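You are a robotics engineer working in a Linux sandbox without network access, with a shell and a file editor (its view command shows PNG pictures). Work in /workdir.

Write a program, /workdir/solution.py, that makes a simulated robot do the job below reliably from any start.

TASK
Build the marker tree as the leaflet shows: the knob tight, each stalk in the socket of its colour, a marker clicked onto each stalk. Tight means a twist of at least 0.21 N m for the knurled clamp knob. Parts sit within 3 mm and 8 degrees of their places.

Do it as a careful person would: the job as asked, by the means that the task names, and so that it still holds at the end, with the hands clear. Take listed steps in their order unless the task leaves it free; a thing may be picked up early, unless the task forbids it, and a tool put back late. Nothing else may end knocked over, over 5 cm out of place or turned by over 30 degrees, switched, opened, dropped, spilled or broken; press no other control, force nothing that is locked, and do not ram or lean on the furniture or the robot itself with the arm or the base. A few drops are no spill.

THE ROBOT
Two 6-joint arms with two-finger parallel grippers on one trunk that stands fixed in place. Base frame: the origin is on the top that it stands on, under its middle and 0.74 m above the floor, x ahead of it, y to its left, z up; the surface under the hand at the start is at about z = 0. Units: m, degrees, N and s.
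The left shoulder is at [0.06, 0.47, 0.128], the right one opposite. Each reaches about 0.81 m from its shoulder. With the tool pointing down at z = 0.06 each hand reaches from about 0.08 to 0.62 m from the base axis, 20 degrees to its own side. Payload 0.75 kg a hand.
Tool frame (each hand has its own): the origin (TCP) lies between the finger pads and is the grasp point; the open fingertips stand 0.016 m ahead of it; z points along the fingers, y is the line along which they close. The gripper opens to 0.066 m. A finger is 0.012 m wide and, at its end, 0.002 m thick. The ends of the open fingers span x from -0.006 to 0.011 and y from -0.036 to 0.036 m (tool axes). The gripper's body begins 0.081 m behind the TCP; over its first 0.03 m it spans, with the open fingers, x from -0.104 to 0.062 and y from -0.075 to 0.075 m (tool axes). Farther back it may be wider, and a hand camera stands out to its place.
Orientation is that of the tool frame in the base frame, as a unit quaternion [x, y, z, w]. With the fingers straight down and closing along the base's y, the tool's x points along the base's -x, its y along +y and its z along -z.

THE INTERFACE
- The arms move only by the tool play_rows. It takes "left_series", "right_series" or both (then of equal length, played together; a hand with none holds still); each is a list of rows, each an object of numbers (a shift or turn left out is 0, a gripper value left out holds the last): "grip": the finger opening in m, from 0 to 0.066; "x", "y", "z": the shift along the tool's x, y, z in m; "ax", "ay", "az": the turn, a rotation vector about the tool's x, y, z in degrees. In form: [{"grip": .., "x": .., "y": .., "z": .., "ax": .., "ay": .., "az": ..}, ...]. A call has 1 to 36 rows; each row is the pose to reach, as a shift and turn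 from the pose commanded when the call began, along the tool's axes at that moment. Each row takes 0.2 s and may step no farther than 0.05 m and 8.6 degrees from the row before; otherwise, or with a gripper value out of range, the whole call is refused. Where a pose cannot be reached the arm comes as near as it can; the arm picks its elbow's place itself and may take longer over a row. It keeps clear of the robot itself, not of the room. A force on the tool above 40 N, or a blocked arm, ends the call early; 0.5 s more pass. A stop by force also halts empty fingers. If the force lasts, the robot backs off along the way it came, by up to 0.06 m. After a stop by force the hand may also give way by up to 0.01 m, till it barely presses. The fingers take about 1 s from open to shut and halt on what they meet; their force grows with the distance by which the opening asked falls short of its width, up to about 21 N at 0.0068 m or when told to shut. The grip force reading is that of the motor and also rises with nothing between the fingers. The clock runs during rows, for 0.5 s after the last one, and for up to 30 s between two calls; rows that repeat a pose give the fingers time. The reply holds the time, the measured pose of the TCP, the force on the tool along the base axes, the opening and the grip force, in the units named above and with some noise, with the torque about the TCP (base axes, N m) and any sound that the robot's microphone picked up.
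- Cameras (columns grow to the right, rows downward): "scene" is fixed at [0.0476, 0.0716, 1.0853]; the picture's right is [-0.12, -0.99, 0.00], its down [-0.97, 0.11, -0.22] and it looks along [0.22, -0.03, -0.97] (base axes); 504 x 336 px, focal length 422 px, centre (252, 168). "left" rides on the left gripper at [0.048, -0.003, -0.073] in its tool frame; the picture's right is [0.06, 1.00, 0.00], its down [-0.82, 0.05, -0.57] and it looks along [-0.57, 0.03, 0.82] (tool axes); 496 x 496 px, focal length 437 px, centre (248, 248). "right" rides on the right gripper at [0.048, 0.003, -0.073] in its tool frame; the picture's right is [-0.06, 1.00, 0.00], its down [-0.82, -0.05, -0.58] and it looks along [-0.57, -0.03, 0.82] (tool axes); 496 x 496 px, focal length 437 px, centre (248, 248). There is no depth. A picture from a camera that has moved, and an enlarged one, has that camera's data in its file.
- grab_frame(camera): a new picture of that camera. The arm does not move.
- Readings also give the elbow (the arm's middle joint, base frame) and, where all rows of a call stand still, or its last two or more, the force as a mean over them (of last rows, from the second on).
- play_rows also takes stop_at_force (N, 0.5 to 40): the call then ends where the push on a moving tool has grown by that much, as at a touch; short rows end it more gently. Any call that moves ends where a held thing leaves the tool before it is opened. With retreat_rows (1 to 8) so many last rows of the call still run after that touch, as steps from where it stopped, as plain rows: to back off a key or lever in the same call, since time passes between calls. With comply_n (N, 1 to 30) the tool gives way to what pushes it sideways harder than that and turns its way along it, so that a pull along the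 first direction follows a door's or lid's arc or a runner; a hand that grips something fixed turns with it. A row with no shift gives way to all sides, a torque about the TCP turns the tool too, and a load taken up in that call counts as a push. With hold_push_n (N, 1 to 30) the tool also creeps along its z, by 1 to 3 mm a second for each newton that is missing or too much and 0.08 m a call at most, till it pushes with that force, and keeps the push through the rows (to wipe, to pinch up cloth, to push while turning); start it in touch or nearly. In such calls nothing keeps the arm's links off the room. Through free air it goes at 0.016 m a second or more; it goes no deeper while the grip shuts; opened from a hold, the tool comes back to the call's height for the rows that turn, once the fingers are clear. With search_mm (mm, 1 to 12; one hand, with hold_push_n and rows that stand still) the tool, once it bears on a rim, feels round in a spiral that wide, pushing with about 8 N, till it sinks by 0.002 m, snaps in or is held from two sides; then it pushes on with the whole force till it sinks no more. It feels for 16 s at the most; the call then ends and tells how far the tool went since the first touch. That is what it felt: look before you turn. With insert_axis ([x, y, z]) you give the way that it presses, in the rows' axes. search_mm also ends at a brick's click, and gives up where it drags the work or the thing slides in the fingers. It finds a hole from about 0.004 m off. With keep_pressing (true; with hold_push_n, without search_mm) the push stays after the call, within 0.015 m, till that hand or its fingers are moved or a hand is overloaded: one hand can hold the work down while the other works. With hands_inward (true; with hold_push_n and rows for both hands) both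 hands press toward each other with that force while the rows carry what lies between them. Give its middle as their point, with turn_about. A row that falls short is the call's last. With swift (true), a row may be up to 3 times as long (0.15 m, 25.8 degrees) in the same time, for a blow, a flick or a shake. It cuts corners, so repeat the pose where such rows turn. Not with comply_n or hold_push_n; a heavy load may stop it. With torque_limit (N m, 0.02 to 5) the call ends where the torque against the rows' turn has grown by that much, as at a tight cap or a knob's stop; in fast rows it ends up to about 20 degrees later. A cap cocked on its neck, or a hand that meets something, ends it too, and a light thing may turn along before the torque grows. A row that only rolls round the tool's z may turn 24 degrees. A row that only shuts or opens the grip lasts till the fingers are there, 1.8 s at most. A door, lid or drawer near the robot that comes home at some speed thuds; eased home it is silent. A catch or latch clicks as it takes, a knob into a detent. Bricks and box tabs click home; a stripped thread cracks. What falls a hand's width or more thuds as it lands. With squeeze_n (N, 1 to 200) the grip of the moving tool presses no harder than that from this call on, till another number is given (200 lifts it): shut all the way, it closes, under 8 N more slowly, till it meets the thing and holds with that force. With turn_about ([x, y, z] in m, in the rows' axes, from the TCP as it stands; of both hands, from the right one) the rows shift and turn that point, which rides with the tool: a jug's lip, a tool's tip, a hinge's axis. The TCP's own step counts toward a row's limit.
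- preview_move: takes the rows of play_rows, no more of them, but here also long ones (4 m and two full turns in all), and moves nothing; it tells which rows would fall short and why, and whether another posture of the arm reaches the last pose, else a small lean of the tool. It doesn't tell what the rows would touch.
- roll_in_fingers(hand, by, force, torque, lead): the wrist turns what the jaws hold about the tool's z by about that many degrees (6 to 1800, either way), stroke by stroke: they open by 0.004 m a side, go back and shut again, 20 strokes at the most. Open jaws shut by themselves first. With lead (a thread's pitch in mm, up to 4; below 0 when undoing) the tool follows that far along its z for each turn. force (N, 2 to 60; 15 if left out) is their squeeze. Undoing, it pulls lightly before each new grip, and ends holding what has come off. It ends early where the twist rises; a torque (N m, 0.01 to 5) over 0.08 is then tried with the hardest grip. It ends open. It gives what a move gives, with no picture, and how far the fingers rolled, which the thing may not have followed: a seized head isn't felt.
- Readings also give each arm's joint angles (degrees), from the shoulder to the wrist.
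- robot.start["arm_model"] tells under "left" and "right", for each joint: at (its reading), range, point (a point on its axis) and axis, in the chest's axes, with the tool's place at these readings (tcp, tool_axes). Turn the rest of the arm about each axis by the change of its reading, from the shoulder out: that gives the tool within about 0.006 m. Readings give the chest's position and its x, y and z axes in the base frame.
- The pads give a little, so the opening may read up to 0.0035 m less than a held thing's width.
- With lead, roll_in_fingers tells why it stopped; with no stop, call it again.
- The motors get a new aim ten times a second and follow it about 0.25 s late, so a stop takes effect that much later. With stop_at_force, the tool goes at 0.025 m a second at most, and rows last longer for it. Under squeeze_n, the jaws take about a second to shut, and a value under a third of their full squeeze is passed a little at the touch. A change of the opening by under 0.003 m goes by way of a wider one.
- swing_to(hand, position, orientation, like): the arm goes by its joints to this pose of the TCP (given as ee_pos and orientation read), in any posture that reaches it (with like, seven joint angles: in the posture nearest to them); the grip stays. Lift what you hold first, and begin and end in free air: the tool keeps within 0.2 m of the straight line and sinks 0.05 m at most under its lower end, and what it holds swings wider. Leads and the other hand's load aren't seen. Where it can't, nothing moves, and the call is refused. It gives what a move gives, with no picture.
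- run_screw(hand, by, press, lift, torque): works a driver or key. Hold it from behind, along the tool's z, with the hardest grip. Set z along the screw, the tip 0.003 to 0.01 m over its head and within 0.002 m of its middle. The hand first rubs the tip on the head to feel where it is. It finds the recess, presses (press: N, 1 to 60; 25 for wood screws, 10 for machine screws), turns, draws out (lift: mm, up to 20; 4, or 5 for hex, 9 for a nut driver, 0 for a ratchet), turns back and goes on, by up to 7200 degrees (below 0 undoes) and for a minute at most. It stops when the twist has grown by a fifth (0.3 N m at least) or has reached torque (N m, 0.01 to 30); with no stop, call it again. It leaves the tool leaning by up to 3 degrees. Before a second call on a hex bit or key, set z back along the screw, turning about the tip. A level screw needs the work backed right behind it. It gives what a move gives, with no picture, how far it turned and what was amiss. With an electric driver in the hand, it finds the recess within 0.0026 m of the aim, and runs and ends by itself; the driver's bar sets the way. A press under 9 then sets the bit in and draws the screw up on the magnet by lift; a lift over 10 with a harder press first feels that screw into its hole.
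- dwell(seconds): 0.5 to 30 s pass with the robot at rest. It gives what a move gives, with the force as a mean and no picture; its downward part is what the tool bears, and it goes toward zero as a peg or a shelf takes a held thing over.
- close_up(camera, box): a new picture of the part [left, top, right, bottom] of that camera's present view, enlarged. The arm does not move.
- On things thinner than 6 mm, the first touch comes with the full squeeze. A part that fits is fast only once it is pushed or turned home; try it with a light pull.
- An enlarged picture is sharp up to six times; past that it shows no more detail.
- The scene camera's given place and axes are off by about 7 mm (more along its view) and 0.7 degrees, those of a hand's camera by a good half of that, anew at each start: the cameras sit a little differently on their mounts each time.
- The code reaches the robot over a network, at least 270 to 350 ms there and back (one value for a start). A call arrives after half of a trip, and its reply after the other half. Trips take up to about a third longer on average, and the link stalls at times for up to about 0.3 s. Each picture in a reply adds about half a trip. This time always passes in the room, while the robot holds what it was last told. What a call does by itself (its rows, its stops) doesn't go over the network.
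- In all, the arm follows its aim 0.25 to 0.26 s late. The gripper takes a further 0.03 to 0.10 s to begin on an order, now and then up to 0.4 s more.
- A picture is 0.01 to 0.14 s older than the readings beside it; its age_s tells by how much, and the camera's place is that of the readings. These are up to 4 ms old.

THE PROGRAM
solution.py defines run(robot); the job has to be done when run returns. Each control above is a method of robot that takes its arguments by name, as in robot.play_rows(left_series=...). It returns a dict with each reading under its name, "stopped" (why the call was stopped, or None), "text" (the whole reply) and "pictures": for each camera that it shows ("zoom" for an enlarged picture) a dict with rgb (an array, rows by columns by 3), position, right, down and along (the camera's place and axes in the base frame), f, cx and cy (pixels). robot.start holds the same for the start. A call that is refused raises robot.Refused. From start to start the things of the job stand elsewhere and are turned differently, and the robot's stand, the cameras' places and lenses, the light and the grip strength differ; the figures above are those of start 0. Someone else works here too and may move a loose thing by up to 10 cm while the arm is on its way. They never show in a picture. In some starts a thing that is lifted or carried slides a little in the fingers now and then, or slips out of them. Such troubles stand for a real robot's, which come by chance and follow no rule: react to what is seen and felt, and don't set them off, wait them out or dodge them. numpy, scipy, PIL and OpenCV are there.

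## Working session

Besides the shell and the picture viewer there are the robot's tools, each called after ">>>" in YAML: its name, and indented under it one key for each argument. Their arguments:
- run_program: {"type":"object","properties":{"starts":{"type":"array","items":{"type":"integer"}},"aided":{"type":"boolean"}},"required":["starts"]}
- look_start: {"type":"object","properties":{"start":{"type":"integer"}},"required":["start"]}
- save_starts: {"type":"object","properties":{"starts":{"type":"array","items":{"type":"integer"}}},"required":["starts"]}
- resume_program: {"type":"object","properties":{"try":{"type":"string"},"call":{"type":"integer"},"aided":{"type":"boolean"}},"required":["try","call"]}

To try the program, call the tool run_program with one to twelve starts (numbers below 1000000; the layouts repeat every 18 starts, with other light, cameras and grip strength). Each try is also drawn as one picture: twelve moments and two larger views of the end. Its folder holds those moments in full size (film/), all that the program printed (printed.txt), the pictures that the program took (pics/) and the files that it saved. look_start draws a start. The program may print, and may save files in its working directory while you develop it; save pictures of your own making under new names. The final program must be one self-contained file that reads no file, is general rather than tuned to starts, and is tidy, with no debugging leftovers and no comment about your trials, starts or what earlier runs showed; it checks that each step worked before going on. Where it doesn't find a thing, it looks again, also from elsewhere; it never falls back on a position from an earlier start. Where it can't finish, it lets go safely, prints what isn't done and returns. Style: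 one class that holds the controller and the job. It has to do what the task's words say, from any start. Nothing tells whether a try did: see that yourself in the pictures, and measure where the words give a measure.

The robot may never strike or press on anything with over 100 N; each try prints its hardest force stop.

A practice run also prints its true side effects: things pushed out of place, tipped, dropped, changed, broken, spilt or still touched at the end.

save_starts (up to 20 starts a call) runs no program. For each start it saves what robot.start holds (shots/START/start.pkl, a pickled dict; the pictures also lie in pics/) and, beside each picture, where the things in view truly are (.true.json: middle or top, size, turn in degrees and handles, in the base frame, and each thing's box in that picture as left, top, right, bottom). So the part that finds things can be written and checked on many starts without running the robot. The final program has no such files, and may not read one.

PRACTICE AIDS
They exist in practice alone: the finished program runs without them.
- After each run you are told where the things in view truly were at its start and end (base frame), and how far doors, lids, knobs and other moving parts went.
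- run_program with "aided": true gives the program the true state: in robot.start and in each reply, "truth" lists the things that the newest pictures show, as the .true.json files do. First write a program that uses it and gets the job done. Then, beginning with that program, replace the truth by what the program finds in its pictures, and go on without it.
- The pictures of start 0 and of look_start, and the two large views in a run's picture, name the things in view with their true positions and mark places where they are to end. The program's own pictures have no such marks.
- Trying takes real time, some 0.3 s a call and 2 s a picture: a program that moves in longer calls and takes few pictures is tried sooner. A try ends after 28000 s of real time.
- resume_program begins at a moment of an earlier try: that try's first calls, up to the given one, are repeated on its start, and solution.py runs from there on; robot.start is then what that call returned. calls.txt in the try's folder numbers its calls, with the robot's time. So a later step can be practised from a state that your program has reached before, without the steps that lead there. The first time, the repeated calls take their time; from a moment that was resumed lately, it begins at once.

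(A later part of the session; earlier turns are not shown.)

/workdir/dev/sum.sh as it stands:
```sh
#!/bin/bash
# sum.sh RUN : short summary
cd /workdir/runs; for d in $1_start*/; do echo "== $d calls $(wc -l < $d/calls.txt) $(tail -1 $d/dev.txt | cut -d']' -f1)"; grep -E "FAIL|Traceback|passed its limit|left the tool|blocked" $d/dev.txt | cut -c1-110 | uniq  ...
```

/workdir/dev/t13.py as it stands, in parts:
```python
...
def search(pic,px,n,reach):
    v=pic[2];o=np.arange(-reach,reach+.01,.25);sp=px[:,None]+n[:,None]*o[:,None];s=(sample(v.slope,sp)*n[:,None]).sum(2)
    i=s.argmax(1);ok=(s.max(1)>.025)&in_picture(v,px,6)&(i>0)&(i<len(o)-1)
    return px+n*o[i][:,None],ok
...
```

>>> run_program:
  starts: [212,213,214,215,216,217,218,219,220,221,222,223]

```text
start 212: the program ran to its end; ended at 950 s after 429 calls; force stops 0; side effects: none; picture: runs/031_start212/film.png
truly, at the start (base frame, m): marker foot middle [0.236, -0.066, 0.038], turned -144.0 degrees; marker cross middle [0.305, 0.213, 0.011], turned -126.0 degrees; thick washer middle [0.351, -0.223, 0.005], turned -119.0 degrees; marker stalk middle [0.268, -0.329, 0.04], turned -78.0 degrees; marker stalk middle [0.247, -0.227, 0.07], turned -78.0 degrees; marker stalk middle [0.278, -0.38, 0.06], turned -78.0 degrees; marker stalk middle [0.257, -0.278, 0.05], turned -78.0 degrees; knurled clamp knob middle [0.46, -0.44, 0.008], turned 45.0 degrees; reflecting marker middle [0.468, -0.076, 0.016], turned 133.0 degrees; reflecting marker middle [0.421, 0.036, 0.016], turned 146.0 degrees; reflecting marker middle [0.466, -0.274, 0.016], turned 149.0 degrees; reflecting marker middle [0.405, -0.148, 0.016], turned -101.0 degrees; marker rack middle [0.231, -0.31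, 0.01], turned -78.0 degrees; leaflet middle [0.605, -0.065, 0.133], turned -89.0 degrees
truly, at the end (base frame, m): marker foot middle [0.235, -0.068, 0.038], turned -143.0 degrees; marker cross middle [0.243, -0.071, 0.061], turned -53.0 degrees; thick washer middle [0.235, -0.068, 0.064], turned -40.0 degrees; marker stalk middle [0.287, -0.136, 0.089], turned 78.0 degrees; marker stalk middle [0.284, -0.032, 0.119], turned -114.0 degrees; marker stalk middle [0.192, -0.011, 0.109], turned -52.0 degrees; marker stalk middle [0.194, -0.099, 0.099], turned 52.0 degrees; knurled clamp knob middle [0.235, -0.068, 0.077], turned 44.0 degrees; reflecting marker middle [0.194, -0.099, 0.153], turned 124.0 degrees; reflecting marker middle [0.192, -0.011, 0.173], turned 166.0 degrees; reflecting marker middle [0.287, -0.136, 0.133], turned -146.0 degrees; reflecting marker middle [0.284, -0.032, 0.193], turned -125.0 degrees; marker rack middle [0.231, -0.31, 0.01], turned -78.0 degrees
Trouble with the washer on the stud: the washer is not on its seat.
The knob holds a twist of 0.36 N m.
The marker tree is built.

start 213: the program ran to its end; ended at 1002 s after 448 calls; force stops 0; side effects: none; picture: runs/031_start213/film.png
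truly, at the start (base frame, m): marker foot middle [0.236, 0.08, 0.038], turned -34.0 degrees; marker cross middle [0.425, 0.303, 0.011], turned -173.0 degrees; thick washer middle [0.284, -0.088, 0.005], turned 1.0 degrees; marker stalk middle [0.269, -0.255, 0.04], turned -70.0 degrees; marker stalk middle [0.233, -0.158, 0.07], turned -70.0 degrees; marker stalk middle [0.287, -0.304, 0.06], turned -70.0 degrees; marker stalk middle [0.251, -0.207, 0.05], turned -70.0 degrees; knurled clamp knob middle [0.361, 0.12, 0.008], turned 70.0 degrees; reflecting marker middle [0.387, -0.147, 0.016], turned 157.0 degrees; reflecting marker middle [0.139, -0.049, 0.016], turned 65.0 degrees; reflecting marker middle [0.409, -0.316, 0.016], turned -63.0 degrees; reflecting marker middle [0.368, -0.204, 0.016], turned 46.0 degrees; marker rack middle [0.23, -0.242, 0.01], turned -70.0 degrees; leaflet middle [0.583, -0.071, 0.133], turned -90.0 degrees
truly, at the end (base frame, m): marker foot middle [0.234, 0.084, 0.038], turned -43.0 degrees; marker cross middle [0.241, 0.083, 0.061], turned -41.0 degrees; thick washer middle [0.234, 0.084, 0.064], turned -4.0 degrees; marker stalk middle [0.297, 0.027, 0.089], turned -160.0 degrees; marker stalk middle [0.274, 0.129, 0.119], turned -96.0 degrees; marker stalk middle [0.18, 0.132, 0.109], turned 77.0 degrees; marker stalk middle [0.199, 0.045, 0.099], turned 63.0 degrees; knurled clamp knob middle [0.234, 0.084, 0.077], turned 18.0 degrees; reflecting marker middle [0.274, 0.129, 0.193], turned 41.0 degrees; reflecting marker middle [0.297, 0.027, 0.133], turned 98.0 degrees; reflecting marker middle [0.18, 0.132, 0.173], turned 106.0 degrees; reflecting marker middle [0.199, 0.045, 0.153], turned 124.0 degrees; marker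 rack middle [0.229, -0.243, 0.01], turned -70.0 degrees
The knob holds a twist of 0.34 N m.
Trouble with the red stalk in its socket: the red stalk did not go home.
Trouble with a marker on the blue stalk: the second marker is not where it was.
The marker tree is built.

start 214: the program ran to its end; ended at 1403 s after 609 calls; force stops 0; side effects: none; picture: runs/031_start214/film.png
truly, at the start (base frame, m): marker foot middle [0.304, 0.08, 0.038], turned 75.0 degrees; marker cross middle [0.203, 0.304, 0.011], turned 93.0 degrees; thick washer middle [0.387, -0.138, 0.005], turned -32.0 degrees; marker stalk middle [0.212, -0.196, 0.04], turned -90.0 degrees; marker stalk middle [0.212, -0.092, 0.07], turned -90.0 degrees; marker stalk middle [0.212, -0.248, 0.06], turned -90.0 degrees; marker stalk middle [0.212, -0.144, 0.05], turned -90.0 degrees; knurled clamp knob middle [0.289, -0.064, 0.008], turned 55.0 degrees; reflecting marker middle [0.142, 0.04, 0.016], turned 179.0 degrees; reflecting marker middle [0.375, -0.189, 0.016], turned 33.0 degrees; reflecting marker middle [0.072, 0.067, 0.016], turned 55.0 degrees; reflecting marker middle [0.143, -0.145, 0.022], turned -48.0 degrees; leaflet middle [0.53, 0.183, 0.133], turned -87.0 degrees; marker rack middle [0.18, -0.17, 0.01], turned -90.0 degrees; tape measure middle [0.575, -0.425, 0.033], turned -70.0 degrees
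truly, at the end (base frame, m): marker foot middle [0.303, 0.081, 0.038], turned 74.0 degrees; marker cross middle [0.311, 0.084, 0.061], turned -15.0 degrees; thick washer middle [0.304, 0.081, 0.064], turned -13.0 degrees; marker stalk middle [0.386, 0.059, 0.089], turned 121.0 degrees; marker stalk middle [0.319, 0.139, 0.119], turned -15.0 degrees; marker stalk middle [0.234, 0.1, 0.109], turned -177.0 degrees; marker stalk middle [0.29, 0.031, 0.099], turned -75.0 degrees; knurled clamp knob middle [0.303, 0.081, 0.077], turned -75.0 degrees; reflecting marker middle [0.386, 0.059, 0.133], turned -135.0 degrees; reflecting marker middle [0.29, 0.031, 0.153], turned 92.0 degrees; reflecting marker middle [0.319, 0.139, 0.193], turned 86.0 degrees; reflecting marker middle [0.234, 0.1, 0.173], turned -33.0 degrees; front plate middle [0.285, -0.91, 0.019], turned -90.0 degrees; plate rest middle [0.285, -0.91, 0.007], turned -90.0 degrees; tape measure middle [0.575, -0.425, 0.033], turned -70.0 degrees; pencil middle [0.595, 0.525, 0.004], turned -78.0 degrees
Trouble with the cross on the foot: no hand can bring the fourth marker to its seat.
The knob holds a twist of 0.38 N m.
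Trouble with the red stalk in its socket: the red stalk did not go home.
Trouble with the blue stalk in its socket: the blue stalk did not go home.
Trouble with the green stalk in its socket: the green stalk did not go home.
Trouble with a marker on the green stalk: no hand can bring the fourth marker to its seat.
Trouble with a marker on the green stalk: no hand can bring the fourth marker to its seat.
Trouble with a marker on the green stalk: no hand can bring the fourth marker to its seat.
Trouble with a marker on the green stalk: no hand can bring the fourth marker to its seat.
Trouble with a marker on the green stalk: no hand can bring the fourth marker to its seat.
Trouble with a marker on the green stalk: no hand can bring the fourth marker to its seat.
Trouble with a marker on the green stalk: the fourth marker is not where it was.
Trouble with a marker on the green stalk: the fourth marker is not where it was.
The marker tree is built.

start 215: the program ran to its end; ended at 1008 s after 462 calls; force stops 0; side effects: none; picture: runs/031_start215/film.png
truly, at the start (base frame, m): marker foot middle [0.316, -0.074, 0.038], turned 11.0 degrees; marker cross middle [0.122, 0.164, 0.011], turned 36.0 degrees; thick washer middle [0.455, -0.139, 0.005], turned -28.0 degrees; marker stalk middle [0.328, -0.308, 0.04], turned -91.0 degrees; marker stalk middle [0.331, -0.204, 0.07], turned -91.0 degrees; marker stalk middle [0.327, -0.36, 0.06], turned -91.0 degrees; marker stalk middle [0.329, -0.256, 0.05], turned -91.0 degrees; knurled clamp knob middle [0.443, 0.006, 0.008], turned -148.0 degrees; reflecting marker middle [0.457, -0.256, 0.016], turned 142.0 degrees; reflecting marker middle [0.404, -0.356, 0.016], turned 69.0 degrees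; reflecting marker middle [0.194, -0.198, 0.016], turned -115.0 degrees; reflecting marker middle [0.129, -0.004, 0.016], turned 54.0 degrees; marker rack middle [0.296, -0.281, 0.01], turned -91.0 degrees; pencil middle [0.645, 0.425, 0.004], turned -78.0 degrees; tape measure middle [0.625, -0.525, 0.033], turned -70.0 degrees
truly, at the end (base frame, m): marker foot middle [0.315, -0.077, 0.038], turned 9.0 degrees; marker cross middle [0.309, -0.082, 0.061], turned -172.0 degrees; thick washer middle [0.315, -0.077, 0.064], turned 83.0 degrees; marker stalk middle [0.231, -0.089, 0.089], turned -81.0 degrees; marker stalk middle [0.324, -0.136, 0.119], turned -112.0 degrees; marker stalk middle [0.387, -0.066, 0.109], turned 23.0 degrees; marker stalk middle [0.308, -0.025, 0.099], turned -112.0 degrees; knurled clamp knob middle [0.315, -0.077, 0.077], turned 63.0 degrees; reflecting marker middle [0.231, -0.089, 0.133], turned -150.0 degrees; reflecting marker middle [0.387, -0.066, 0.173], turned 32.0 degrees; reflecting marker middle [0.324, -0.136, 0.193], turned -46.0 degrees; reflecting marker middle [0.308, -0.025, 0.153], turned 123.0 degrees; marker rack middle [0.296, -0.281, 0.01], turned -91.0 degrees
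The knob holds a twist of 0.39 N m.
Trouble with the blue stalk in its socket: the blue stalk did not go home.
The marker tree is built.

start 216: the program ran to its end; ended at 948 s after 414 calls; force stops 0; side effects: none; picture: runs/031_start216/film.png
truly, at the start (base frame, m): marker foot middle [0.244, -0.057, 0.038], turned 165.0 degrees; marker cross middle [0.182, 0.267, 0.011], turned 111.0 degrees; thick washer middle [0.368, -0.015, 0.005], turned 161.0 degrees; marker stalk middle [0.394, -0.346, 0.04], turned -65.0 degrees; marker stalk middle [0.349, -0.252, 0.07], turned -65.0 degrees; marker stalk middle [0.417, -0.393, 0.06], turned -65.0 degrees; marker stalk middle [0.372, -0.299, 0.05], turned -65.0 degrees; knurled clamp knob middle [0.399, 0.044, 0.008], turned 118.0 degrees; reflecting marker middle [0.268, -0.174, 0.016], turned 119.0 degrees; reflecting marker middle [0.329, -0.173, 0.016], turned 153.0 degrees; reflecting marker middle [0.433, -0.114, 0.016], turned 125.0 degrees; reflecting marker middle [0.227, -0.249, 0.016], turned 24.0 degrees; marker rack middle [0.354, -0.336, 0.01], turned -65.0 degrees; pencil middle [0.645, 0.375, 0.004], turned -78.0 degrees; tape measure middle [0.625, -0.575, 0.033], turned -70.0 degrees; leaflet middle [0.581, -0.06, 0.133], turned -92.0 degrees
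truly, at the end (base frame, m): marker foot middle [0.244, -0.056, 0.038], turned 164.0 degrees; marker cross middle [0.251, -0.054, 0.061], turned -17.0 degrees; thick washer middle [0.244, -0.056, 0.064], turned 160.0 degrees; marker stalk middle [0.261, 0.002, 0.119], turned 58.0 degrees; marker stalk middle [0.175, -0.035, 0.109], turned -32.0 degrees; marker stalk middle [0.229, -0.105, 0.099], turned 27.0 degrees; knurled clamp knob middle [0.244, -0.056, 0.077], turned 35.0 degrees; reflecting marker middle [0.261, 0.002, 0.193], turned -2.0 degrees; reflecting marker middle [0.175, -0.035, 0.173], turned -135.0 degrees; reflecting marker middle [0.326, -0.08, 0.133], turned -177.0 degrees; reflecting marker middle [0.229, -0.105, 0.153], turned 82.0 degrees; marker rack middle [0.354, -0.336, 0.01], turned -65.0 degrees
The knob holds a twist of 0.33 N m.
Trouble with a marker on the blue stalk: the first marker is not where it was.
The marker tree is built.

start 217: the program ran to its end; ended at 1137 s after 493 calls; force stops 0; side effects: none; picture: runs/031_start217/film.png
truly, at the start (base frame, m): marker foot middle [0.306, 0.05, 0.038], turned -103.0 degrees; marker cross middle [0.39, 0.297, 0.011], turned 112.0 degrees; thick washer middle [0.449, 0.0, 0.005], turned 20.0 degrees; marker stalk middle [0.246, -0.282, 0.04], turned -97.0 degrees; marker stalk middle [0.258, -0.179, 0.07], turned -97.0 degrees; marker stalk middle [0.239, -0.334, 0.06], turned -97.0 degrees; marker stalk middle [0.252, -0.231, 0.05], turned -97.0 degrees; knurled clamp knob middle [0.45, -0.074, 0.008], turned -137.0 degrees; reflecting marker middle [0.133, 0.045, 0.016], turned 27.0 degrees; reflecting marker middle [0.335, -0.105, 0.016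], turned -134.0 degrees; reflecting marker middle [0.164, -0.029, 0.016], turned 55.0 degrees; reflecting marker middle [0.324, -0.28, 0.016], turned 81.0 degrees; marker rack middle [0.216, -0.252, 0.01], turned -97.0 degrees; leaflet middle [0.616, 0.044, 0.133], turned -88.0 degrees
truly, at the end (base frame, m): marker foot middle [0.304, 0.053, 0.038], turned -103.0 degrees; marker cross middle [0.297, 0.05, 0.061], turned 169.0 degrees; thick washer middle [0.305, 0.053, 0.064], turned 2.0 degrees; marker stalk middle [0.221, 0.069, 0.089], turned 64.0 degrees; marker stalk middle [0.293, -0.006, 0.119], turned -51.0 degrees; marker stalk middle [0.375, 0.04, 0.109], turned -116.0 degrees; marker stalk middle [0.314, 0.104, 0.099], turned -131.0 degrees; knurled clamp knob middle [0.304, 0.053, 0.077], turned -98.0 degrees; reflecting marker middle [0.314, 0.104, 0.153], turned 31.0 degrees; reflecting marker middle [0.375, 0.04, 0.173], turned -71.0 degrees; reflecting marker middle [0.221, 0.069, 0.133], turned 88.0 degrees; reflecting marker middle [0.293, -0.006, 0.193], turned 40.0 degrees; marker rack middle [0.216, -0.253, 0.01], turned -97.0 degrees
Trouble with the washer on the stud: the washer is not on its seat.
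The knob holds a twist of 0.35 N m.
Trouble with the green stalk in its socket: the green stalk did not go home.
The marker tree is built.

start 218: the program ran to its end; ended at 959 s after 428 calls; force stops 0; side effects: none; picture: runs/031_start218/film.png
truly, at the start (base frame, m): marker foot middle [0.221, -0.033, 0.038], turned -91.0 degrees; marker cross middle [0.182, 0.232, 0.011], turned 34.0 degrees; thick washer middle [0.373, 0.285, 0.005], turned 5.0 degrees; marker stalk middle [0.264, -0.303, 0.04], turned -105.0 degrees; marker stalk middle [0.291, -0.202, 0.07], turned -105.0 degrees; marker stalk middle [0.25, -0.353, 0.06], turned -105.0 degrees; marker stalk middle [0.278, -0.252, 0.05], turned -105.0 degrees; knurled clamp knob middle [0.436, 0.103, 0.008], turned 33.0 degrees; reflecting marker middle [0.224, -0.126, 0.016], turned 90.0 degrees; reflecting marker middle [0.332, -0.011, 0.016], turned 33.0 degrees; reflecting marker middle [0.384, -0.41, 0.016], turned -37.0 degrees; reflecting marker middle [0.46, -0.106, 0.016], turned 50.0 degrees; pencil middle [0.645, 0.475, 0.004], turned -78.0 degrees; marker rack middle [0.239, -0.269, 0.01], turned -105.0 degrees; leaflet middle [0.604, 0.097, 0.133], turned -91.0 degrees; tape measure middle [0.625, -0.475, 0.033], turned -70.0 degrees
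truly, at the end (base frame, m): marker foot middle [0.22, -0.031, 0.038], turned -94.0 degrees; marker cross middle [0.223, -0.038, 0.061], turned -94.0 degrees; thick washer middle [0.22, -0.031, 0.064], turned -33.0 degrees; marker stalk middle [0.279, -0.036, 0.119], turned 9.0 degrees; marker stalk middle [0.225, 0.04, 0.109], turned -48.0 degrees; marker stalk middle [0.168, -0.028, 0.099], turned 40.0 degrees; knurled clamp knob middle [0.22, -0.031, 0.077], turned -23.0 degrees; reflecting marker middle [0.279, -0.036, 0.193], turned -3.0 degrees; reflecting marker middle [0.225, 0.04, 0.173], turned 75.0 degrees; reflecting marker middle [0.168, -0.028, 0.153], turned 80.0 degrees; reflecting marker middle [0.213, -0.117, 0.133], turned 60.0 degrees; marker rack middle [0.24, -0.27, 0.01], turned -105.0 degrees
The knob holds a twist of 0.35 N m.
Trouble with the green stalk in its socket: the green stalk did not go home.
Trouble with a marker on the red stalk: the fourth marker rests otherwise than it seemed.
The marker tree is built.

start 219: the program ran to its end; ended at 986 s after 426 calls; force stops 0; side effects: none; picture: runs/031_start219/film.png
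truly, at the start (base frame, m): marker foot middle [0.192, -0.022, 0.038], turned -141.0 degrees; marker cross middle [0.381, 0.212, 0.011], turned 177.0 degrees; thick washer middle [0.388, -0.215, 0.005], turned 114.0 degrees; marker stalk middle [0.21, -0.32, 0.04], turned -83.0 degrees; marker stalk middle [0.197, -0.217, 0.07], turned -83.0 degrees; marker stalk middle [0.217, -0.372, 0.06], turned -83.0 degrees; marker stalk middle [0.203, -0.269, 0.05], turned -83.0 degrees; knurled clamp knob middle [0.344, -0.024, 0.008], turned 82.0 degrees; reflecting marker middle [0.292, -0.184, 0.016], turned 146.0 degrees; reflecting marker middle [0.468, -0.337, 0.016], turned 40.0 degrees; reflecting marker middle [0.282, -0.329, 0.016], turned 139.0 degrees; reflecting marker middle [0.355, -0.315, 0.016], turned 118.0 degrees; pencil middle [0.645, 0.425, 0.004], turned -78.0 degrees; marker rack middle [0.174, -0.299, 0.01], turned -83.0 degrees
truly, at the end (base frame, m): marker foot middle [0.192, -0.026, 0.038], turned -143.0 degrees; marker cross middle [0.189, -0.033, 0.061], turned -142.0 degrees; thick washer middle [0.192, -0.026, 0.064], turned 153.0 degrees; marker stalk middle [0.229, -0.074, 0.119], turned 7.0 degrees; marker stalk middle [0.249, 0.018, 0.109], turned -8.0 degrees; knurled clamp knob middle [0.192, -0.026, 0.077], turned 56.0 degrees; reflecting marker middle [0.249, 0.018, 0.173], turned 124.0 degrees; reflecting marker middle [0.124, -0.078, 0.133], turned 122.0 degrees; reflecting marker middle [0.229, -0.074, 0.193], turned 131.0 degrees; reflecting marker middle [0.161, 0.015, 0.153], turned 110.0 degrees; marker rack middle [0.174, -0.299, 0.01], turned -83.0 degrees
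The knob holds a twist of 0.34 N m.
Trouble with a marker on the blue stalk: the second marker is not where it was.
Trouble with a marker on the blue stalk: the fourth marker is not where it was.
The marker tree is built.

start 220: the program ran to its end; ended at 1023 s after 464 calls; force stops 0; side effects: none; picture: runs/031_start220/film.png
truly, at the start (base frame, m): marker foot middle [0.159, 0.019, 0.038], turned -98.0 degrees; marker cross middle [0.332, 0.385, 0.011], turned -41.0 degrees; thick washer middle [0.316, 0.042, 0.005], turned -128.0 degrees; marker stalk middle [0.272, -0.236, 0.04], turned -89.0 degrees; marker stalk middle [0.27, -0.132, 0.07], turned -89.0 degrees; marker stalk middle [0.274, -0.288, 0.06], turned -89.0 degrees; marker stalk middle [0.271, -0.184, 0.05], turned -89.0 degrees; knurled clamp knob middle [0.269, -0.048, 0.008], turned -35.0 degrees; reflecting marker middle [0.326, 0.144, 0.016], turned 38.0 degrees; reflecting marker middle [0.39, 0.093, 0.016], turned -8.0 degrees; reflecting marker middle [0.351, -0.084, 0.016], turned 124.0 degrees; reflecting marker middle [0.109, -0.135, 0.016], turned -119.0 degrees; leaflet middle [0.553, 0.015, 0.133], turned -90.0 degrees; marker rack middle [0.239, -0.21, 0.01], turned -89.0 degrees
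truly, at the end (base frame, m): marker foot middle [0.159, 0.018, 0.038], turned -99.0 degrees; marker cross middle [0.162, 0.011, 0.061], turned -97.0 degrees; thick washer middle [0.158, 0.018, 0.064], turned -178.0 degrees; marker stalk middle [0.148, -0.066, 0.089], turned -112.0 degrees; marker stalk middle [0.218, 0.01, 0.119], turned -83.0 degrees; marker stalk middle [0.168, 0.09, 0.109], turned -97.0 degrees; marker stalk middle [0.107, 0.025, 0.099], turned 7.0 degrees; knurled clamp knob middle [0.159, 0.018, 0.077], turned -81.0 degrees; reflecting marker middle [0.168, 0.09, 0.173], turned 16.0 degrees; reflecting marker middle [0.107, 0.025, 0.153], turned -45.0 degrees; reflecting marker middle [0.148, -0.066, 0.133], turned 116.0 degrees; reflecting marker middle [0.218, 0.01, 0.193], turned -36.0 degrees; front plate middle [0.285, -0.91, 0.019], turned -90.0 degrees; plate rest middle [0.285, -0.91, 0.007], turned -90.0 degrees; tape measure middle [0.575, -0.425, 0.033], turned -70.0 degrees; pencil middle [0.595, 0.525, 0.004], turned -78.0 degrees
The knob holds a twist of 0.34 N m.
Trouble with the red stalk in its socket: the red stalk did not go home.
Trouble with a marker on the blue stalk: the blue stalk is not where it was.
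The marker tree is built.

start 221: the program ran to its end; ended at 1214 s after 522 calls; force stops 0; side effects: none; picture: runs/031_start221/film.png
truly, at the start (base frame, m): marker foot middle [0.34, -0.056, 0.038], turned -80.0 degrees; marker cross middle [0.111, 0.291, 0.011], turned -150.0 degrees; thick washer middle [0.336, 0.105, 0.005], turned -112.0 degrees; marker stalk middle [0.262, -0.336, 0.04], turned -86.0 degrees; marker stalk middle [0.254, -0.232, 0.07], turned -86.0 degrees; marker stalk middle [0.266, -0.388, 0.06], turned -86.0 degrees; marker stalk middle [0.258, -0.284, 0.05], turned -86.0 degrees; knurled clamp knob middle [0.09, -0.03, 0.008], turned 37.0 degrees; reflecting marker middle [0.388, -0.16, 0.016], turned 76.0 degrees; reflecting marker middle [0.217, -0.038, 0.016], turned -167.0 degrees; reflecting marker middle [0.011, -0.214, 0.016], turned 163.0 degrees; reflecting marker middle [0.407, -0.367, 0.016], turned -72.0 degrees; marker rack middle [0.228, -0.312, 0.01], turned -86.0 degrees; pencil middle [0.595, 0.425, 0.004], turned -78.0 degrees; tape measure middle [0.575, -0.525, 0.033], turned -70.0 degrees
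truly, at the end (base frame, m): marker foot middle [0.339, -0.059, 0.038], turned -80.0 degrees; marker cross middle [0.333, -0.064, 0.061], turned -169.0 degrees; thick washer middle [0.339, -0.058, 0.064], turned -59.0 degrees; marker stalk middle [0.255, -0.075, 0.089], turned 55.0 degrees; marker stalk middle [0.349, -0.118, 0.119], turned -170.0 degrees; marker stalk middle [0.409, -0.046, 0.109], turned -36.0 degrees; marker stalk middle [0.329, -0.008, 0.099], turned 24.0 degrees; knurled clamp knob middle [0.339, -0.059, 0.077], turned -136.0 degrees; reflecting marker middle [0.349, -0.118, 0.193], turned -48.0 degrees; reflecting marker middle [0.255, -0.075, 0.133], turned 159.0 degrees; reflecting marker middle [0.409, -0.046, 0.173], turned 39.0 degrees; reflecting marker middle [0.329, -0.008, 0.153], turned -106.0 degrees; marker rack middle [0.223, -0.313, 0.01], turned -86.0 degrees; tape measure middle [0.575, -0.525, 0.033], turned -70.0 degrees
Trouble with the washer on the stud: the washer did not go home.
The knob holds a twist of 0.35 N m.
Trouble with the green stalk in its socket: the green stalk did not go home.
The marker tree is built.

start 222: the program ran to its end; ended at 980 s after 430 calls; force stops 0; side effects: none; picture: runs/031_start222/film.png
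truly, at the start (base frame, m): marker foot middle [0.187, 0.028, 0.038], turned 69.0 degrees; marker cross middle [0.249, 0.265, 0.011], turned -83.0 degrees; thick washer middle [0.445, 0.108, 0.005], turned -162.0 degrees; marker stalk middle [0.241, -0.221, 0.04], turned -82.0 degrees; marker stalk middle [0.227, -0.118, 0.07], turned -82.0 degrees; marker stalk middle [0.248, -0.273, 0.06], turned -82.0 degrees; marker stalk middle [0.234, -0.17, 0.05], turned -82.0 degrees; knurled clamp knob middle [0.317, -0.034, 0.008], turned 10.0 degrees; reflecting marker middle [0.294, -0.344, 0.016], turned -127.0 degrees; reflecting marker middle [0.482, -0.127, 0.016], turned 83.0 degrees; reflecting marker middle [0.375, -0.024, 0.016], turned -95.0 degrees; reflecting marker middle [0.369, -0.122, 0.016], turned -72.0 degrees; marker rack middle [0.205, -0.2, 0.01], turned -82.0 degrees; leaflet middle [0.611, 0.158, 0.133], turned -92.0 degrees
truly, at the end (base frame, m): marker foot middle [0.185, 0.032, 0.038], turned 66.0 degrees; marker cross middle [0.193, 0.033, 0.061], turned -24.0 degrees; thick washer middle [0.185, 0.032, 0.064], turned -142.0 degrees; marker stalk middle [0.263, -0.003, 0.089], turned -84.0 degrees; marker stalk middle [0.21, 0.087, 0.119], turned -98.0 degrees; marker stalk middle [0.119, 0.061, 0.109], turned 0.0 degrees; marker stalk middle [0.164, -0.015, 0.099], turned -102.0 degrees; knurled clamp knob middle [0.185, 0.032, 0.077], turned -97.0 degrees; reflecting marker middle [0.119, 0.061, 0.173], turned -136.0 degrees; reflecting marker middle [0.164, -0.015, 0.153], turned 164.0 degrees; reflecting marker middle [0.263, -0.003, 0.133], turned -59.0 degrees; reflecting marker middle [0.21, 0.087, 0.193], turned -2.0 degrees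; front plate middle [0.335, -0.91, 0.019], turned -90.0 degrees; plate rest middle [0.335, -0.91, 0.007], turned -90.0 degrees
The knob holds a twist of 0.38 N m.
Trouble with a marker on the green stalk: the first marker is not where it was.
The marker tree is built.

start 223: the program ran to its end; ended at 966 s after 445 calls; force stops 0; side effects: none; picture: runs/031_start223/film.png
truly, at the start (base frame, m): marker foot middle [0.196, 0.005, 0.038], turned -85.0 degrees; marker cross middle [0.173, 0.311, 0.011], turned -74.0 degrees; thick washer middle [0.363, 0.191, 0.005], turned -49.0 degrees; marker stalk middle [0.18, -0.216, 0.04], turned -88.0 degrees; marker stalk middle [0.176, -0.113, 0.07], turned -88.0 degrees; marker stalk middle [0.182, -0.268, 0.06], turned -88.0 degrees; marker stalk middle [0.178, -0.165, 0.05], turned -88.0 degrees; knurled clamp knob middle [0.311, -0.128, 0.008], turned 167.0 degrees; reflecting marker middle [0.089, -0.009, 0.016], turned -166.0 degrees; reflecting marker middle [0.334, -0.072, 0.016], turned -77.0 degrees; reflecting marker middle [0.361, -0.349, 0.016], turned 9.0 degrees; reflecting marker middle [0.004, -0.179, 0.011], turned -85.0 degrees; leaflet middle [0.509, 0.142, 0.133], turned -87.0 degrees; tape measure middle [0.525, -0.475, 0.033], turned -70.0 degrees; marker rack middle [0.146, -0.192, 0.01], turned -88.0 degrees
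truly, at the end (base frame, m): marker foot middle [0.194, 0.001, 0.038], turned -84.0 degrees; marker cross middle [0.199, -0.005, 0.061], turned -83.0 degrees; thick washer middle [0.194, 0.001, 0.064], turned -33.0 degrees; marker stalk middle [0.205, -0.083, 0.089], turned -83.0 degrees; marker stalk middle [0.254, 0.009, 0.119], turned -35.0 degrees; marker stalk middle [0.185, 0.073, 0.109], turned -108.0 degrees; marker stalk middle [0.143, -0.005, 0.099], turned 51.0 degrees; knurled clamp knob middle [0.194, 0.001, 0.077], turned 169.0 degrees; reflecting marker middle [0.205, -0.083, 0.133], turned 81.0 degrees; reflecting marker middle [0.143, -0.005, 0.153], turned -84.0 degrees; reflecting marker middle [0.185, 0.073, 0.173], turned 1.0 degrees; reflecting marker middle [0.254, 0.009, 0.193], turned -11.0 degrees; tape measure middle [0.525, -0.475, 0.033], turned -70.0 degrees; pencil middle [0.545, 0.475, 0.004], turned -78.0 degrees; masking tape middle [0.535, -0.73, 0.013], turned -90.0 degrees
The knob holds a twist of 0.31 N m.
The marker tree is built.
```

```bash
cd /workdir; dev/sum.sh 031 6; grep -E "fourth|STEP a marker on the green|REHEARSE|FAIL" runs/031_start214/dev.txt | grep -vE "see " | cut -c1-150 | head -60
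```

```text
== 031_start212/ calls 429 [429 t950 r1746
[78 t234 r659] play_rows stopped in row 8 (right hand): the held thing left the tool; the commanded pose is no
[89 t259 r696] FAIL the washer is not on its seat
== 031_start213/ calls 448 [448 t1002 r1896
[212 t515 r1159] FAIL the red stalk did not go home
[385 t857 r1704] FAIL the second marker is not where it was
== 031_start214/ calls 609 [609 t1403 r2490
[45 t140 r573] FAIL no hand can bring the fourth marker to its seat
[216 t538 r1145] FAIL the red stalk did not go home
[286 t664 r1350] FAIL the blue stalk did not go home
[336 t775 r1541] FAIL the green stalk did not go home
[450 t986 r1902] FAIL no hand can bring the fourth marker to its seat
[529 t1209 r2255] FAIL the fourth marker is not where it was
== 031_start215/ calls 462 [462 t1008 r1919
[307 t686 r1366] FAIL the blue stalk did not go home
== 031_start216/ calls 414 [414 t948 r1748
[356 t825 r1577] FAIL the first marker is not where it was
== 031_start217/ calls 493 [493 t1137 r2025
[78 t228 r622] play_rows stopped in row 8 (right hand): the held thing left the tool; the commanded pose is no
[89 t257 r674] FAIL the washer is not on its seat
[365 t847 r1530] FAIL the green stalk did not go home
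== 031_start218/ calls 428 [428 t959 r1813
[296 t671 r1344] FAIL the green stalk did not go home
[319 t720 r1436] FAIL the fourth marker rests otherwise than it seemed
== 031_start219/ calls 426 [426 t986 r1778
[361 t831 r1540] FAIL the second marker is not where it was
[366 t852 r1581] FAIL the fourth marker is not where it was
== 031_start220/ calls 464 [464 t1023 r1913
[225 t527 r1162] FAIL the red stalk did not go home
[419 t901 r1728] FAIL the blue stalk is not where it was
== 031_start221/ calls 522 [522 t1214 r2210
[127 t367 r870] FAIL the washer did not go home
[388 t928 r1747] FAIL the green stalk did not go home
== 031_start222/ calls 430 [430 t980 r1796
[395 t897 r1691] FAIL the first marker is not where it was
== 031_start223/ calls 445 [445 t966 r1753
[14 t13 r197]   find s fourth marker True [   4.1 -589.1    6.7] tilt 74 sup 0.80
[34 t102 r351] REHEARSE 0 cro:2.3 was:5.7 kno:3.7 red:8.3 yel:3.8 blu:5.1 gre:5.5 thi:1.4 sec:1.5 fir:1.8 fou:inf
[34 t102 r396] REHEARSE 1 cro:2.3 was:5.8 kno:3.7 red:7.9 yel:5.2 blu:4.9 gre:5.6 thi:1.4 fir:1.9 sec:1.5 fou:inf
[34 t102 r446] REHEARSE 2 cro:2.2 was:5.9 kno:3.7 red:4.9 yel:6.5 blu:5.4 gre:5.3 thi:1.4 fir:1.9 sec:3.7 fou:inf
[34 t102 r488] REHEARSE 3 cro:2.9 was:6.0 kno:3.7 red:2.5 yel:4.0 blu:6.8 gre:5.4 thi:1.3 fir:1.9 sec:4.8 fou:inf
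[45 t140 r573] FAIL no hand can bring the fourth marker to its seat
[216 t538 r1145] FAIL the red stalk did not go home
[286 t664 r1350] FAIL the blue stalk did not go home
[336 t775 r1541] FAIL the green stalk did not go home
[439 t978 r1864] STEP a marker on the green stalk
[450 t986 r1902] FAIL no hand can bring the fourth marker to its seat
[450 t986 r1902] STEP a marker on the green stalk
[460 t986 r1947] FAIL no hand can bring the fourth marker to its seat
[465 t1044 r1989] STEP a marker on the green stalk
[476 t1055 r2027] FAIL no hand can bring the fourth marker to its seat
[476 t1055 r2027] STEP a marker on the green stalk
[486 t1055 r2063] FAIL no hand can bring the fourth marker to its seat
[490 t1110 r2096] STEP a marker on the green stalk
[501 t1120 r2129] FAIL no hand can bring the fourth marker to its seat
[501 t1120 r2129] STEP a marker on the green stalk
[511 t1120 r2175] FAIL no hand can bring the fourth marker to its seat
[515 t1182 r2213] STEP a marker on the green stalk
[526 t1192 r2238] PLAN fourth marker right 22.9 tilt 90 [   2.2 -598.9    6.7]
[529 t1209 r2255]   find r fourth marker False
[529 t1209 r2255] FAIL the fourth marker is not where it was
[531 t1217 r2262] STEP a marker on the green stalk
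[534 t1222 r2274]   find r fourth marker False
[536 t1229 r2285]   find r fourth marker False
[538 t1239 r2299]   find r fourth marker False
[549 t1247 r2318]   find s fourth marker True [  23.8 -611.3    6.7] tilt 74 sup 0.79
[549 t1247 r2318] PLAN fourth marker right 12.3 tilt 75 [  23.8 -611.3    6.7]
[552 t1260 r2328]   find r fourth marker False
[552 t1260 r2328] FAIL the fourth marker is not where it was
[559 t1283 r2363] STEP a marker on the green stalk
[563 t1298 r2382]   find r fourth marker False
[565 t1304 r2393]   find r fourth marker False
[567 t1313 r2403]   find r fourth marker False
[578 t1322 r2418]   find s fourth marker True [72.3 65.8 -0. ] tilt 0 sup 0.67
[578 t1322 r2419] PLAN fourth marker left 5.2 tilt 25 [72.3 65.8 -0. ]
[603 t1378 r2467] SEAT fourth marker [-0.1  0.1  1.6 -0.   0.1  0. ]
[609 t1403 r2490] foot:[304.5  80.    0.7] cross:[304.6  80.1  50. ] washer:[304.7  80.2  60.4] knob:[304.4  80.2  69. ] rack:[ 180.2 -172.5   -0. ] l
```

```bash
cd /workdir && grep -E "find s" runs/031_start214/dev.txt | head -14 | cut -c1-110; ls runs/031_start214/o01*.jpg
```

```text
[14 t13 r115]   find s leaflet True [431.9 189.7   6.3] tilt 60 sup 0.91
[14 t13 r130]   find s foot True [299.   89.9  -0. ] tilt 0 sup 0.92
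[14 t13 r138]   find s cross True [197.5 305.5   0. ] tilt 0 sup 0.80
[14 t13 r144]   find s rack True [ 176.6 -162.3    0. ] tilt 0 sup 0.99
[14 t13 r154]   find s knob True [285.5 -54.2  -0. ] tilt 0 sup 1.00
[14 t13 r165]   find s washer True [ 383.5 -127.3   -0. ] tilt 0 sup 0.81
[14 t13 r176]   find s first marker True [ 139.5 -138.3    6. ] tilt 0 sup 0.90
[14 t13 r184]   find s second marker True [ 373.8 -179.4   -0. ] tilt 0 sup 0.84
[14 t13 r190]   find s third marker True [136.8  47.1  -0. ] tilt 0 sup 0.78
[14 t13 r197]   find s fourth marker True [   4.1 -589.1    6.7] tilt 74 sup 0.80
[549 t1247 r2318]   find s fourth marker True [  23.8 -611.3    6.7] tilt 74 sup 0.79
[578 t1322 r2418]   find s fourth marker True [72.3 65.8 -0. ] tilt 0 sup 0.67
runs/031_start214/o014.jpg
runs/031_start214/o016.jpg
runs/031_start214/o018.jpg
```

View /workdir/runs/031_start214/o014.jpg

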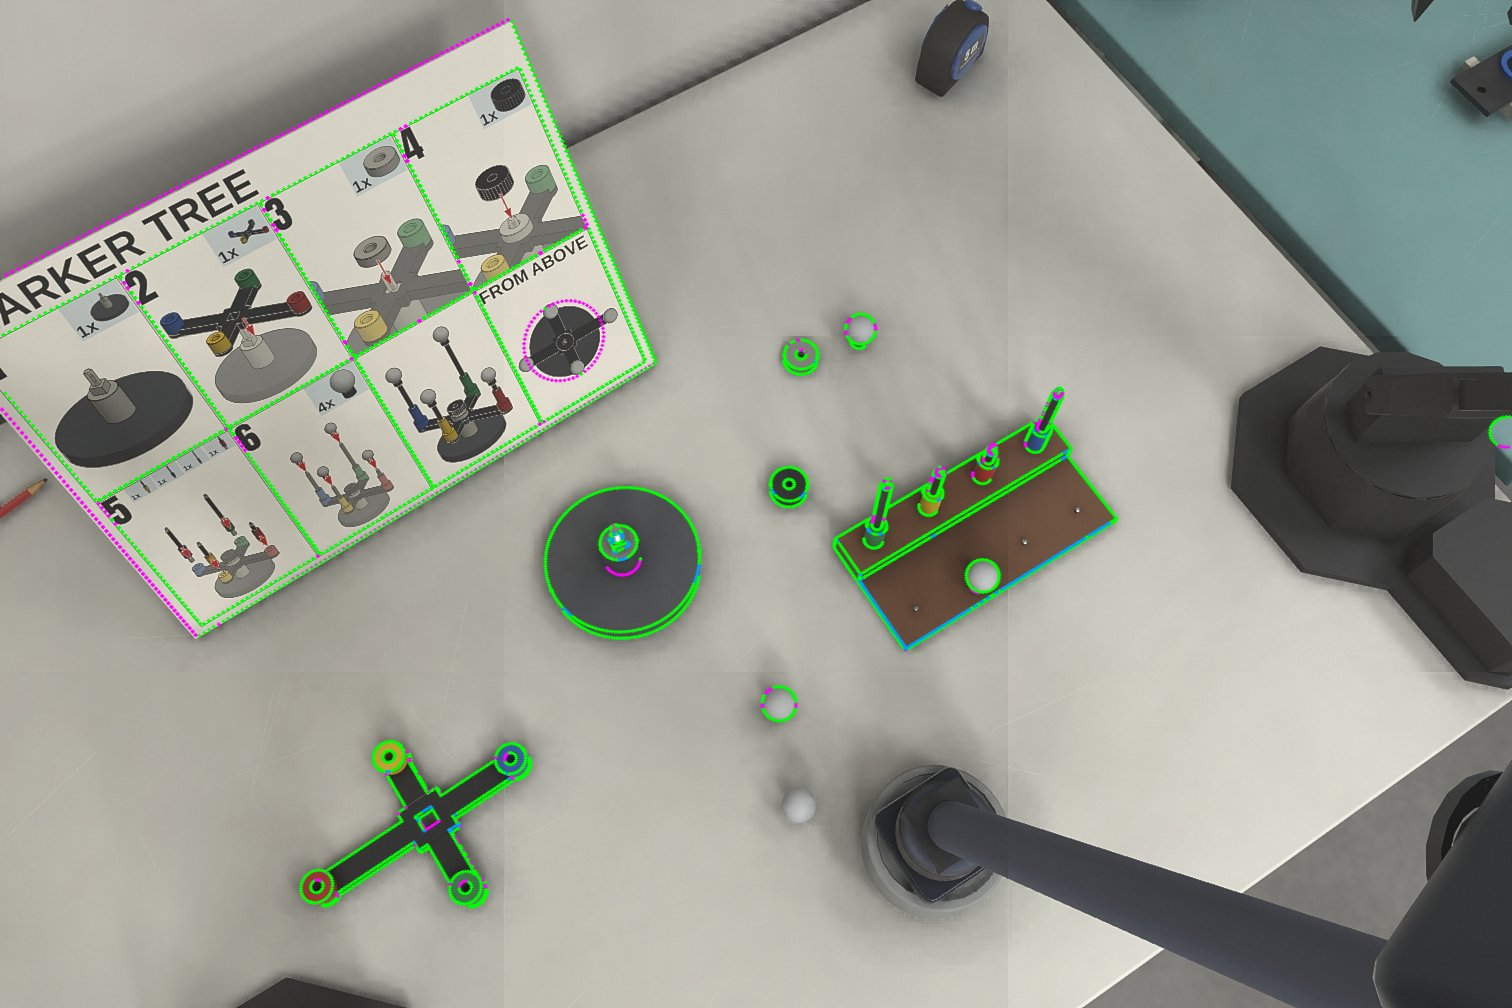

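```bash
cd /workdir && for s in 213 216 219 222 218; do echo == $s; grep -B7 -A12 -E "FAIL the (first|second|third|fourth) marker (is not|rests)" runs/031_start$s/dev.txt | grep -E "PLAN|FAIL|find.*True|see . (first|second|third|fourth) marker False" | cut -c1-130; done; echo; grep -B12 -A6 "FAIL the blue stalk is not" runs/031_start220/dev.txt | cut -c1-140
```

```text
== 213
[381 t842 r1679] PLAN second marker right 3.6 tilt 35 [ 395.  -150.2   -0.1]
[385 t857 r1694]   see r second marker False sup 0.03 chi 4 [ 0. -0.  0.  0. -0. -0.] [ 395.  -150.2   -0.1]
[385 t857 r1695]   see r second marker False sup 0.04 chi 0 [ 0. -0.  0.  0. -0. -0.] [ 395.  -150.2   -0.1]
[385 t857 r1704] FAIL the second marker is not where it was
[387 t867 r1712] PLAN fourth marker right 3.6 tilt 35 [ 416.9 -320.3   -0.1]
== 216
[356 t825 r1566]   see r first marker False sup 0.00 chi 0 [ 0. -0.  0. -0. -0. -0.] [ 335.2 -171.8    0.2]
[356 t825 r1566]   see r first marker False sup 0.00 chi 0 [ 0. -0.  0. -0. -0. -0.] [ 335.2 -171.8    0.2]
[356 t825 r1577]   find r first marker True [ 411.3 -165.2   -0. ] tilt 0 sup 0.94
[356 t825 r1577] FAIL the first marker is not where it was
[358 t834 r1585] PLAN first marker right 1.4 tilt 15 [ 411.3 -165.2   -0. ]
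== 219
[356 t818 r1517] PLAN second marker right 1.7 tilt 15 [ 281.3 -326.8   -0.4]
[361 t831 r1530]   see r second marker False sup 0.00 chi 0 [-0. -0. -0. -0. -0.  0.] [ 281.3 -326.7   -0.3]
[361 t831 r1530]   see r second marker False sup 0.00 chi 0 [-0. -0. -0. -0. -0.  0.] [ 281.3 -326.7   -0.3]
[361 t831 r1540] FAIL the second marker is not where it was
[363 t840 r1544] PLAN fourth marker right 3.6 tilt 35 [ 315.3 -193.9    6.7]
[366 t852 r1569]   see r fourth marker False sup 0.06 chi 16 [ 0. -0.  0.  0. -0. -0.] [ 315.3 -193.9    6.7]
[366 t852 r1571]   see r fourth marker False sup 0.10 chi 2 [ 0. -0.  0.  0. -0. -0.] [ 315.3 -193.9    6.7]
[366 t852 r1579]   find r second marker True [ 290.6 -178.9   -0.3] tilt 0 sup 0.86
[366 t852 r1581] FAIL the fourth marker is not where it was
== 222
[395 t897 r1687]   see r first marker False sup 0.09 chi 0 [-0. -0.  0.  0. -0.  0.] [401.2 -79.2   0. ]
[395 t897 r1688]   see r first marker False sup 0.08 chi 0 [-0. -0.  0.  0. -0.  0.] [401.2 -79.2   0. ]
[395 t897 r1691]   find r first marker True [394.7 -68.1   6.6] tilt 73 sup 0.97
[395 t897 r1691] FAIL the first marker is not where it was
[397 t906 r1699] PLAN first marker right 3.8 tilt 35 [394.7 -68.1   6.6]
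== 218
[316 t705 r1421] PLAN fourth marker right 1.3 tilt 15 [ 467.4 -103.3   -0.3]
[319 t720 r1436]   find r fourth marker True [ 467.  -103.8   -0.4] tilt 0 sup 0.72
[319 t720 r1436] FAIL the fourth marker rests otherwise than it seemed
[321 t726 r1444] PLAN fourth marker right 1.4 tilt 15 [ 467.  -103.8   -0.4]

[419 t901 r1722]   see l fourth marker True sup 0.82 chi 1 [-0.   0.1  0.1  0.1  0.  -0. ] [169.3  95.1 211. ]
[419 t901 r1722]   see l fourth marker True sup 0.84 chi 0 [-0.1  0.5  0.5  0.2 -0.1 -0. ] [169.2  95.4 211.3]
[419 t901 r1723]   see l cross True sup 0.62 chi 1 [ 0.5  0.5 -0.4  0.1 -0.   0. ] [158.4  18.3  49.8]
[419 t901 r1723]   see l foot True sup 0.85 chi 5 [ 0.  -0.2 -0.8  0.1 -0.   0. ] [158.4  18.4   0.6]
[419 t901 r1723]   see l yellow True sup 0.94 chi 1 [-0.  -0.2 -0.5  0.  -0.   0. ] [106.3  24.8  55.3]
[419 t901 r1724]   see l knob True sup 0.85 chi 5 [-0.1  0.  -0.2 -0.  -0.1 -0. ] [158.   18.1  69.1]
[419 t901 r1724]   see l blue False sup 0.48 chi 2 [-0. -0. -0. -0.  0.  0.] [167.4  89.2  54.1]
[419 t901 r1727]   see l cross True sup 0.65 chi 1 [ 0.6  0.4 -0.6  0.1  0.1  0.1] [158.5  17.5  49.8]
[419 t901 r1727]   see l foot True sup 0.86 chi 3 [ 0.1 -0.2 -0.7  0.1 -0.   0. ] [158.4  17.    0.6]
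[419 t901 r1727]   see l yellow True sup 0.93 chi 2 [-0.  -0.2 -0.6 -0.  -0.  -0. ] [106.2  23.3  55.3]
[419 t901 r1727]   see l knob True sup 0.85 chi 6 [-0.2  0.  -0.2 -0.1 -0.1 -0. ] [158.1  17.1  69.1]
[419 t901 r1728]   see l blue True sup 0.29 chi 0 [ 0.4 -0.2  0.1 -0.2  2.2  0.1] [167.   87.9  54.3]
[419 t901 r1728] FAIL the blue stalk is not where it was
[420 t909 r1736] move l 4 q [75.5 -3.5 86.8 -3.6 79.4  8.6] err [ 0.08  0.37  0.16 -0.16 -0.06 -0.1 ] [ 0.2 -0.7 -3.5]
[421 t909 r1737]   see l fourth marker True sup 0.85 chi 0 [ 0.   0.   0.  -0.1 -0.1  0. ] [169.7  95.4 249.1]
[421 t909 r1737] STEP a marker on the blue stalk
[421 t909 r1737] MARK 421
[422 t913 r1742] move l 1 q [ 69.8  -1.7  93.3   8.5  75.5 -43.6] err [-0.06  0.32 -0.14  0.06  0.05 -0.08] [ 0.5 -0.8 -1.4]
[423 t913 r1744]   see l fourth marker True sup 0.94 chi 2 [-0.   0.  -0.  -0.   0.2 -0. ] [167.7  94.6 205.6]
```

```bash
cd /workdir && for s in 212 217; do echo == $s; awk '/STEP the washer/{f=1} /STEP the knob/{f=0} f' runs/031_start$s/dev.txt | grep -E "PLAN|FAIL|find.*True|GRASP|LINED|LOWERED|left the tool|SEAT" | cut -c1-200; done
```

```text
== 212
[65 t203 r620] PLAN washer right 3.9 tilt 0 [ 362.  -225.2   -0.7]
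[75 t228 r648] GRASP open 27.1 [-0.4  1.8 -0.2 -0.3 -0.   0.2]
[78 t234 r659] play_rows stopped in row 8 (right hand): the held thing left the tool; the commanded pose is now the measured one stopped in row 8 (right hand): the held thing left the tool; the comman
[89 t259 r696] SEAT washer None
[89 t259 r696] FAIL the washer is not on its seat
[93 t269 r709]   find r washer True [ 369.6 -221.5   -1.8] tilt 3 sup 0.89
[93 t269 r710] PLAN washer right 4.1 tilt 0 [ 369.6 -221.5   -1.8]
[104 t287 r731] GRASP open 26.4 [  0.9 -10.8   1.6   0.7   0.2   0.8]
[120 t312 r771] LINED True [-0.1 -0.2 18.9  0.2 -0.   0.2] open 26.1 lead 1.5
[127 t321 r784] LOWERED [ 0.8  0.7 -1.1  1.  -0.2  0. ] open 26.1 [-0.6, -1.3, 15.1]
[131 t326 r794] SEAT washer [ 0.1  0.2  0.7  0.1 -0.2  0. ]
== 217
[64 t189 r574] PLAN washer right 5.4 tilt 15 [452.9  -0.6  -0.5]
[75 t218 r603] GRASP open 26.6 [-0.1 -1.3  1.5  0.3 -0.3 -0.2]
[78 t228 r622] play_rows stopped in row 8 (right hand): the held thing left the tool; the commanded pose is now the measured one stopped in row 8 (right hand): the held thing left the tool; the comman
[89 t257 r674] SEAT washer None
[89 t257 r674] FAIL the washer is not on its seat
[95 t278 r698]   find l washer True [483.6 -44.7  -3.1] tilt 1 sup 0.65
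[95 t278 r698] PLAN washer right 5.2 tilt 15 [483.6 -44.7  -3.1]
[105 t303 r725] GRASP open 26.6 [ 1.9 -0.3  0.4  0.   0.4  0.1]
[115 t324 r764] LINED True [ 0.3  0.  19.1  0.1  0.2 -0.2] open 26.6 lead 3.2
[121 t332 r775] LOWERED [ 0.8  1.5 -0.8  0.9  0.  -0.2] open 26.6 [0.2, 3.1, 10.2]
[125 t338 r786] SEAT washer [-0.2  0.1  0.8  0.1 -0.2 -0. ]
```

```bash
cd /workdir && python3 - <<'E'
import re,glob
names=["cross","knob","washer","first marker","second marker","third marker","fourth marker"]
for f in sorted(glob.glob('runs/027_*/dev.txt')+glob.glob('runs/031_*/dev.txt')):
    L=[]
    for l in open(f):
        if 'STEP' in l: break
        L.append(l)
    out=[]
    for n in names:
        t=sum(bool(re.search(r'(see|find) [lr] %s True'%n,l)) for l in L);fa=sum(bool(re.search(r'see [lr] %s False'%n,l)) for l in L)
        fs=[l for l in L if re.search(r'find . %s True'%n,l)]
        if t==0 or fa>=2*t or (fs and 'tilt 7' in fs[-1]): out.append(f"{n} T{t} F{fa} "+(fs[-1].split('True')[1].strip() if fs else 'never found'))
    print(f.split('/')[1],out)
E
```

```text
027_start200 []
027_start201 []
027_start202 []
027_start203 []
027_start204 []
027_start205 ['third marker T1 F0 [ -18.4 -174.4    6.7] tilt 73 sup 0.72']
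027_start206 []
027_start207 []
027_start208 []
027_start209 []
027_start210 []
027_start211 []
031_start212 []
031_start213 []
031_start214 ['fourth marker T0 F0 [   4.1 -589.1    6.7] tilt 74 sup 0.80']
031_start215 []
031_start216 []
031_start217 []
031_start218 []
031_start219 ['fourth marker T1 F4 [ 309.9 -179.9    6.7] tilt 74 sup 0.68']
031_start220 []
031_start221 []
031_start222 ['first marker T3 F4 [ 385.2 -130.1    6.7] tilt 74 sup 0.74']
031_start223 ['fourth marker T1 F0 [ -15.2 -172.2    6.7] tilt 73 sup 0.81']
```

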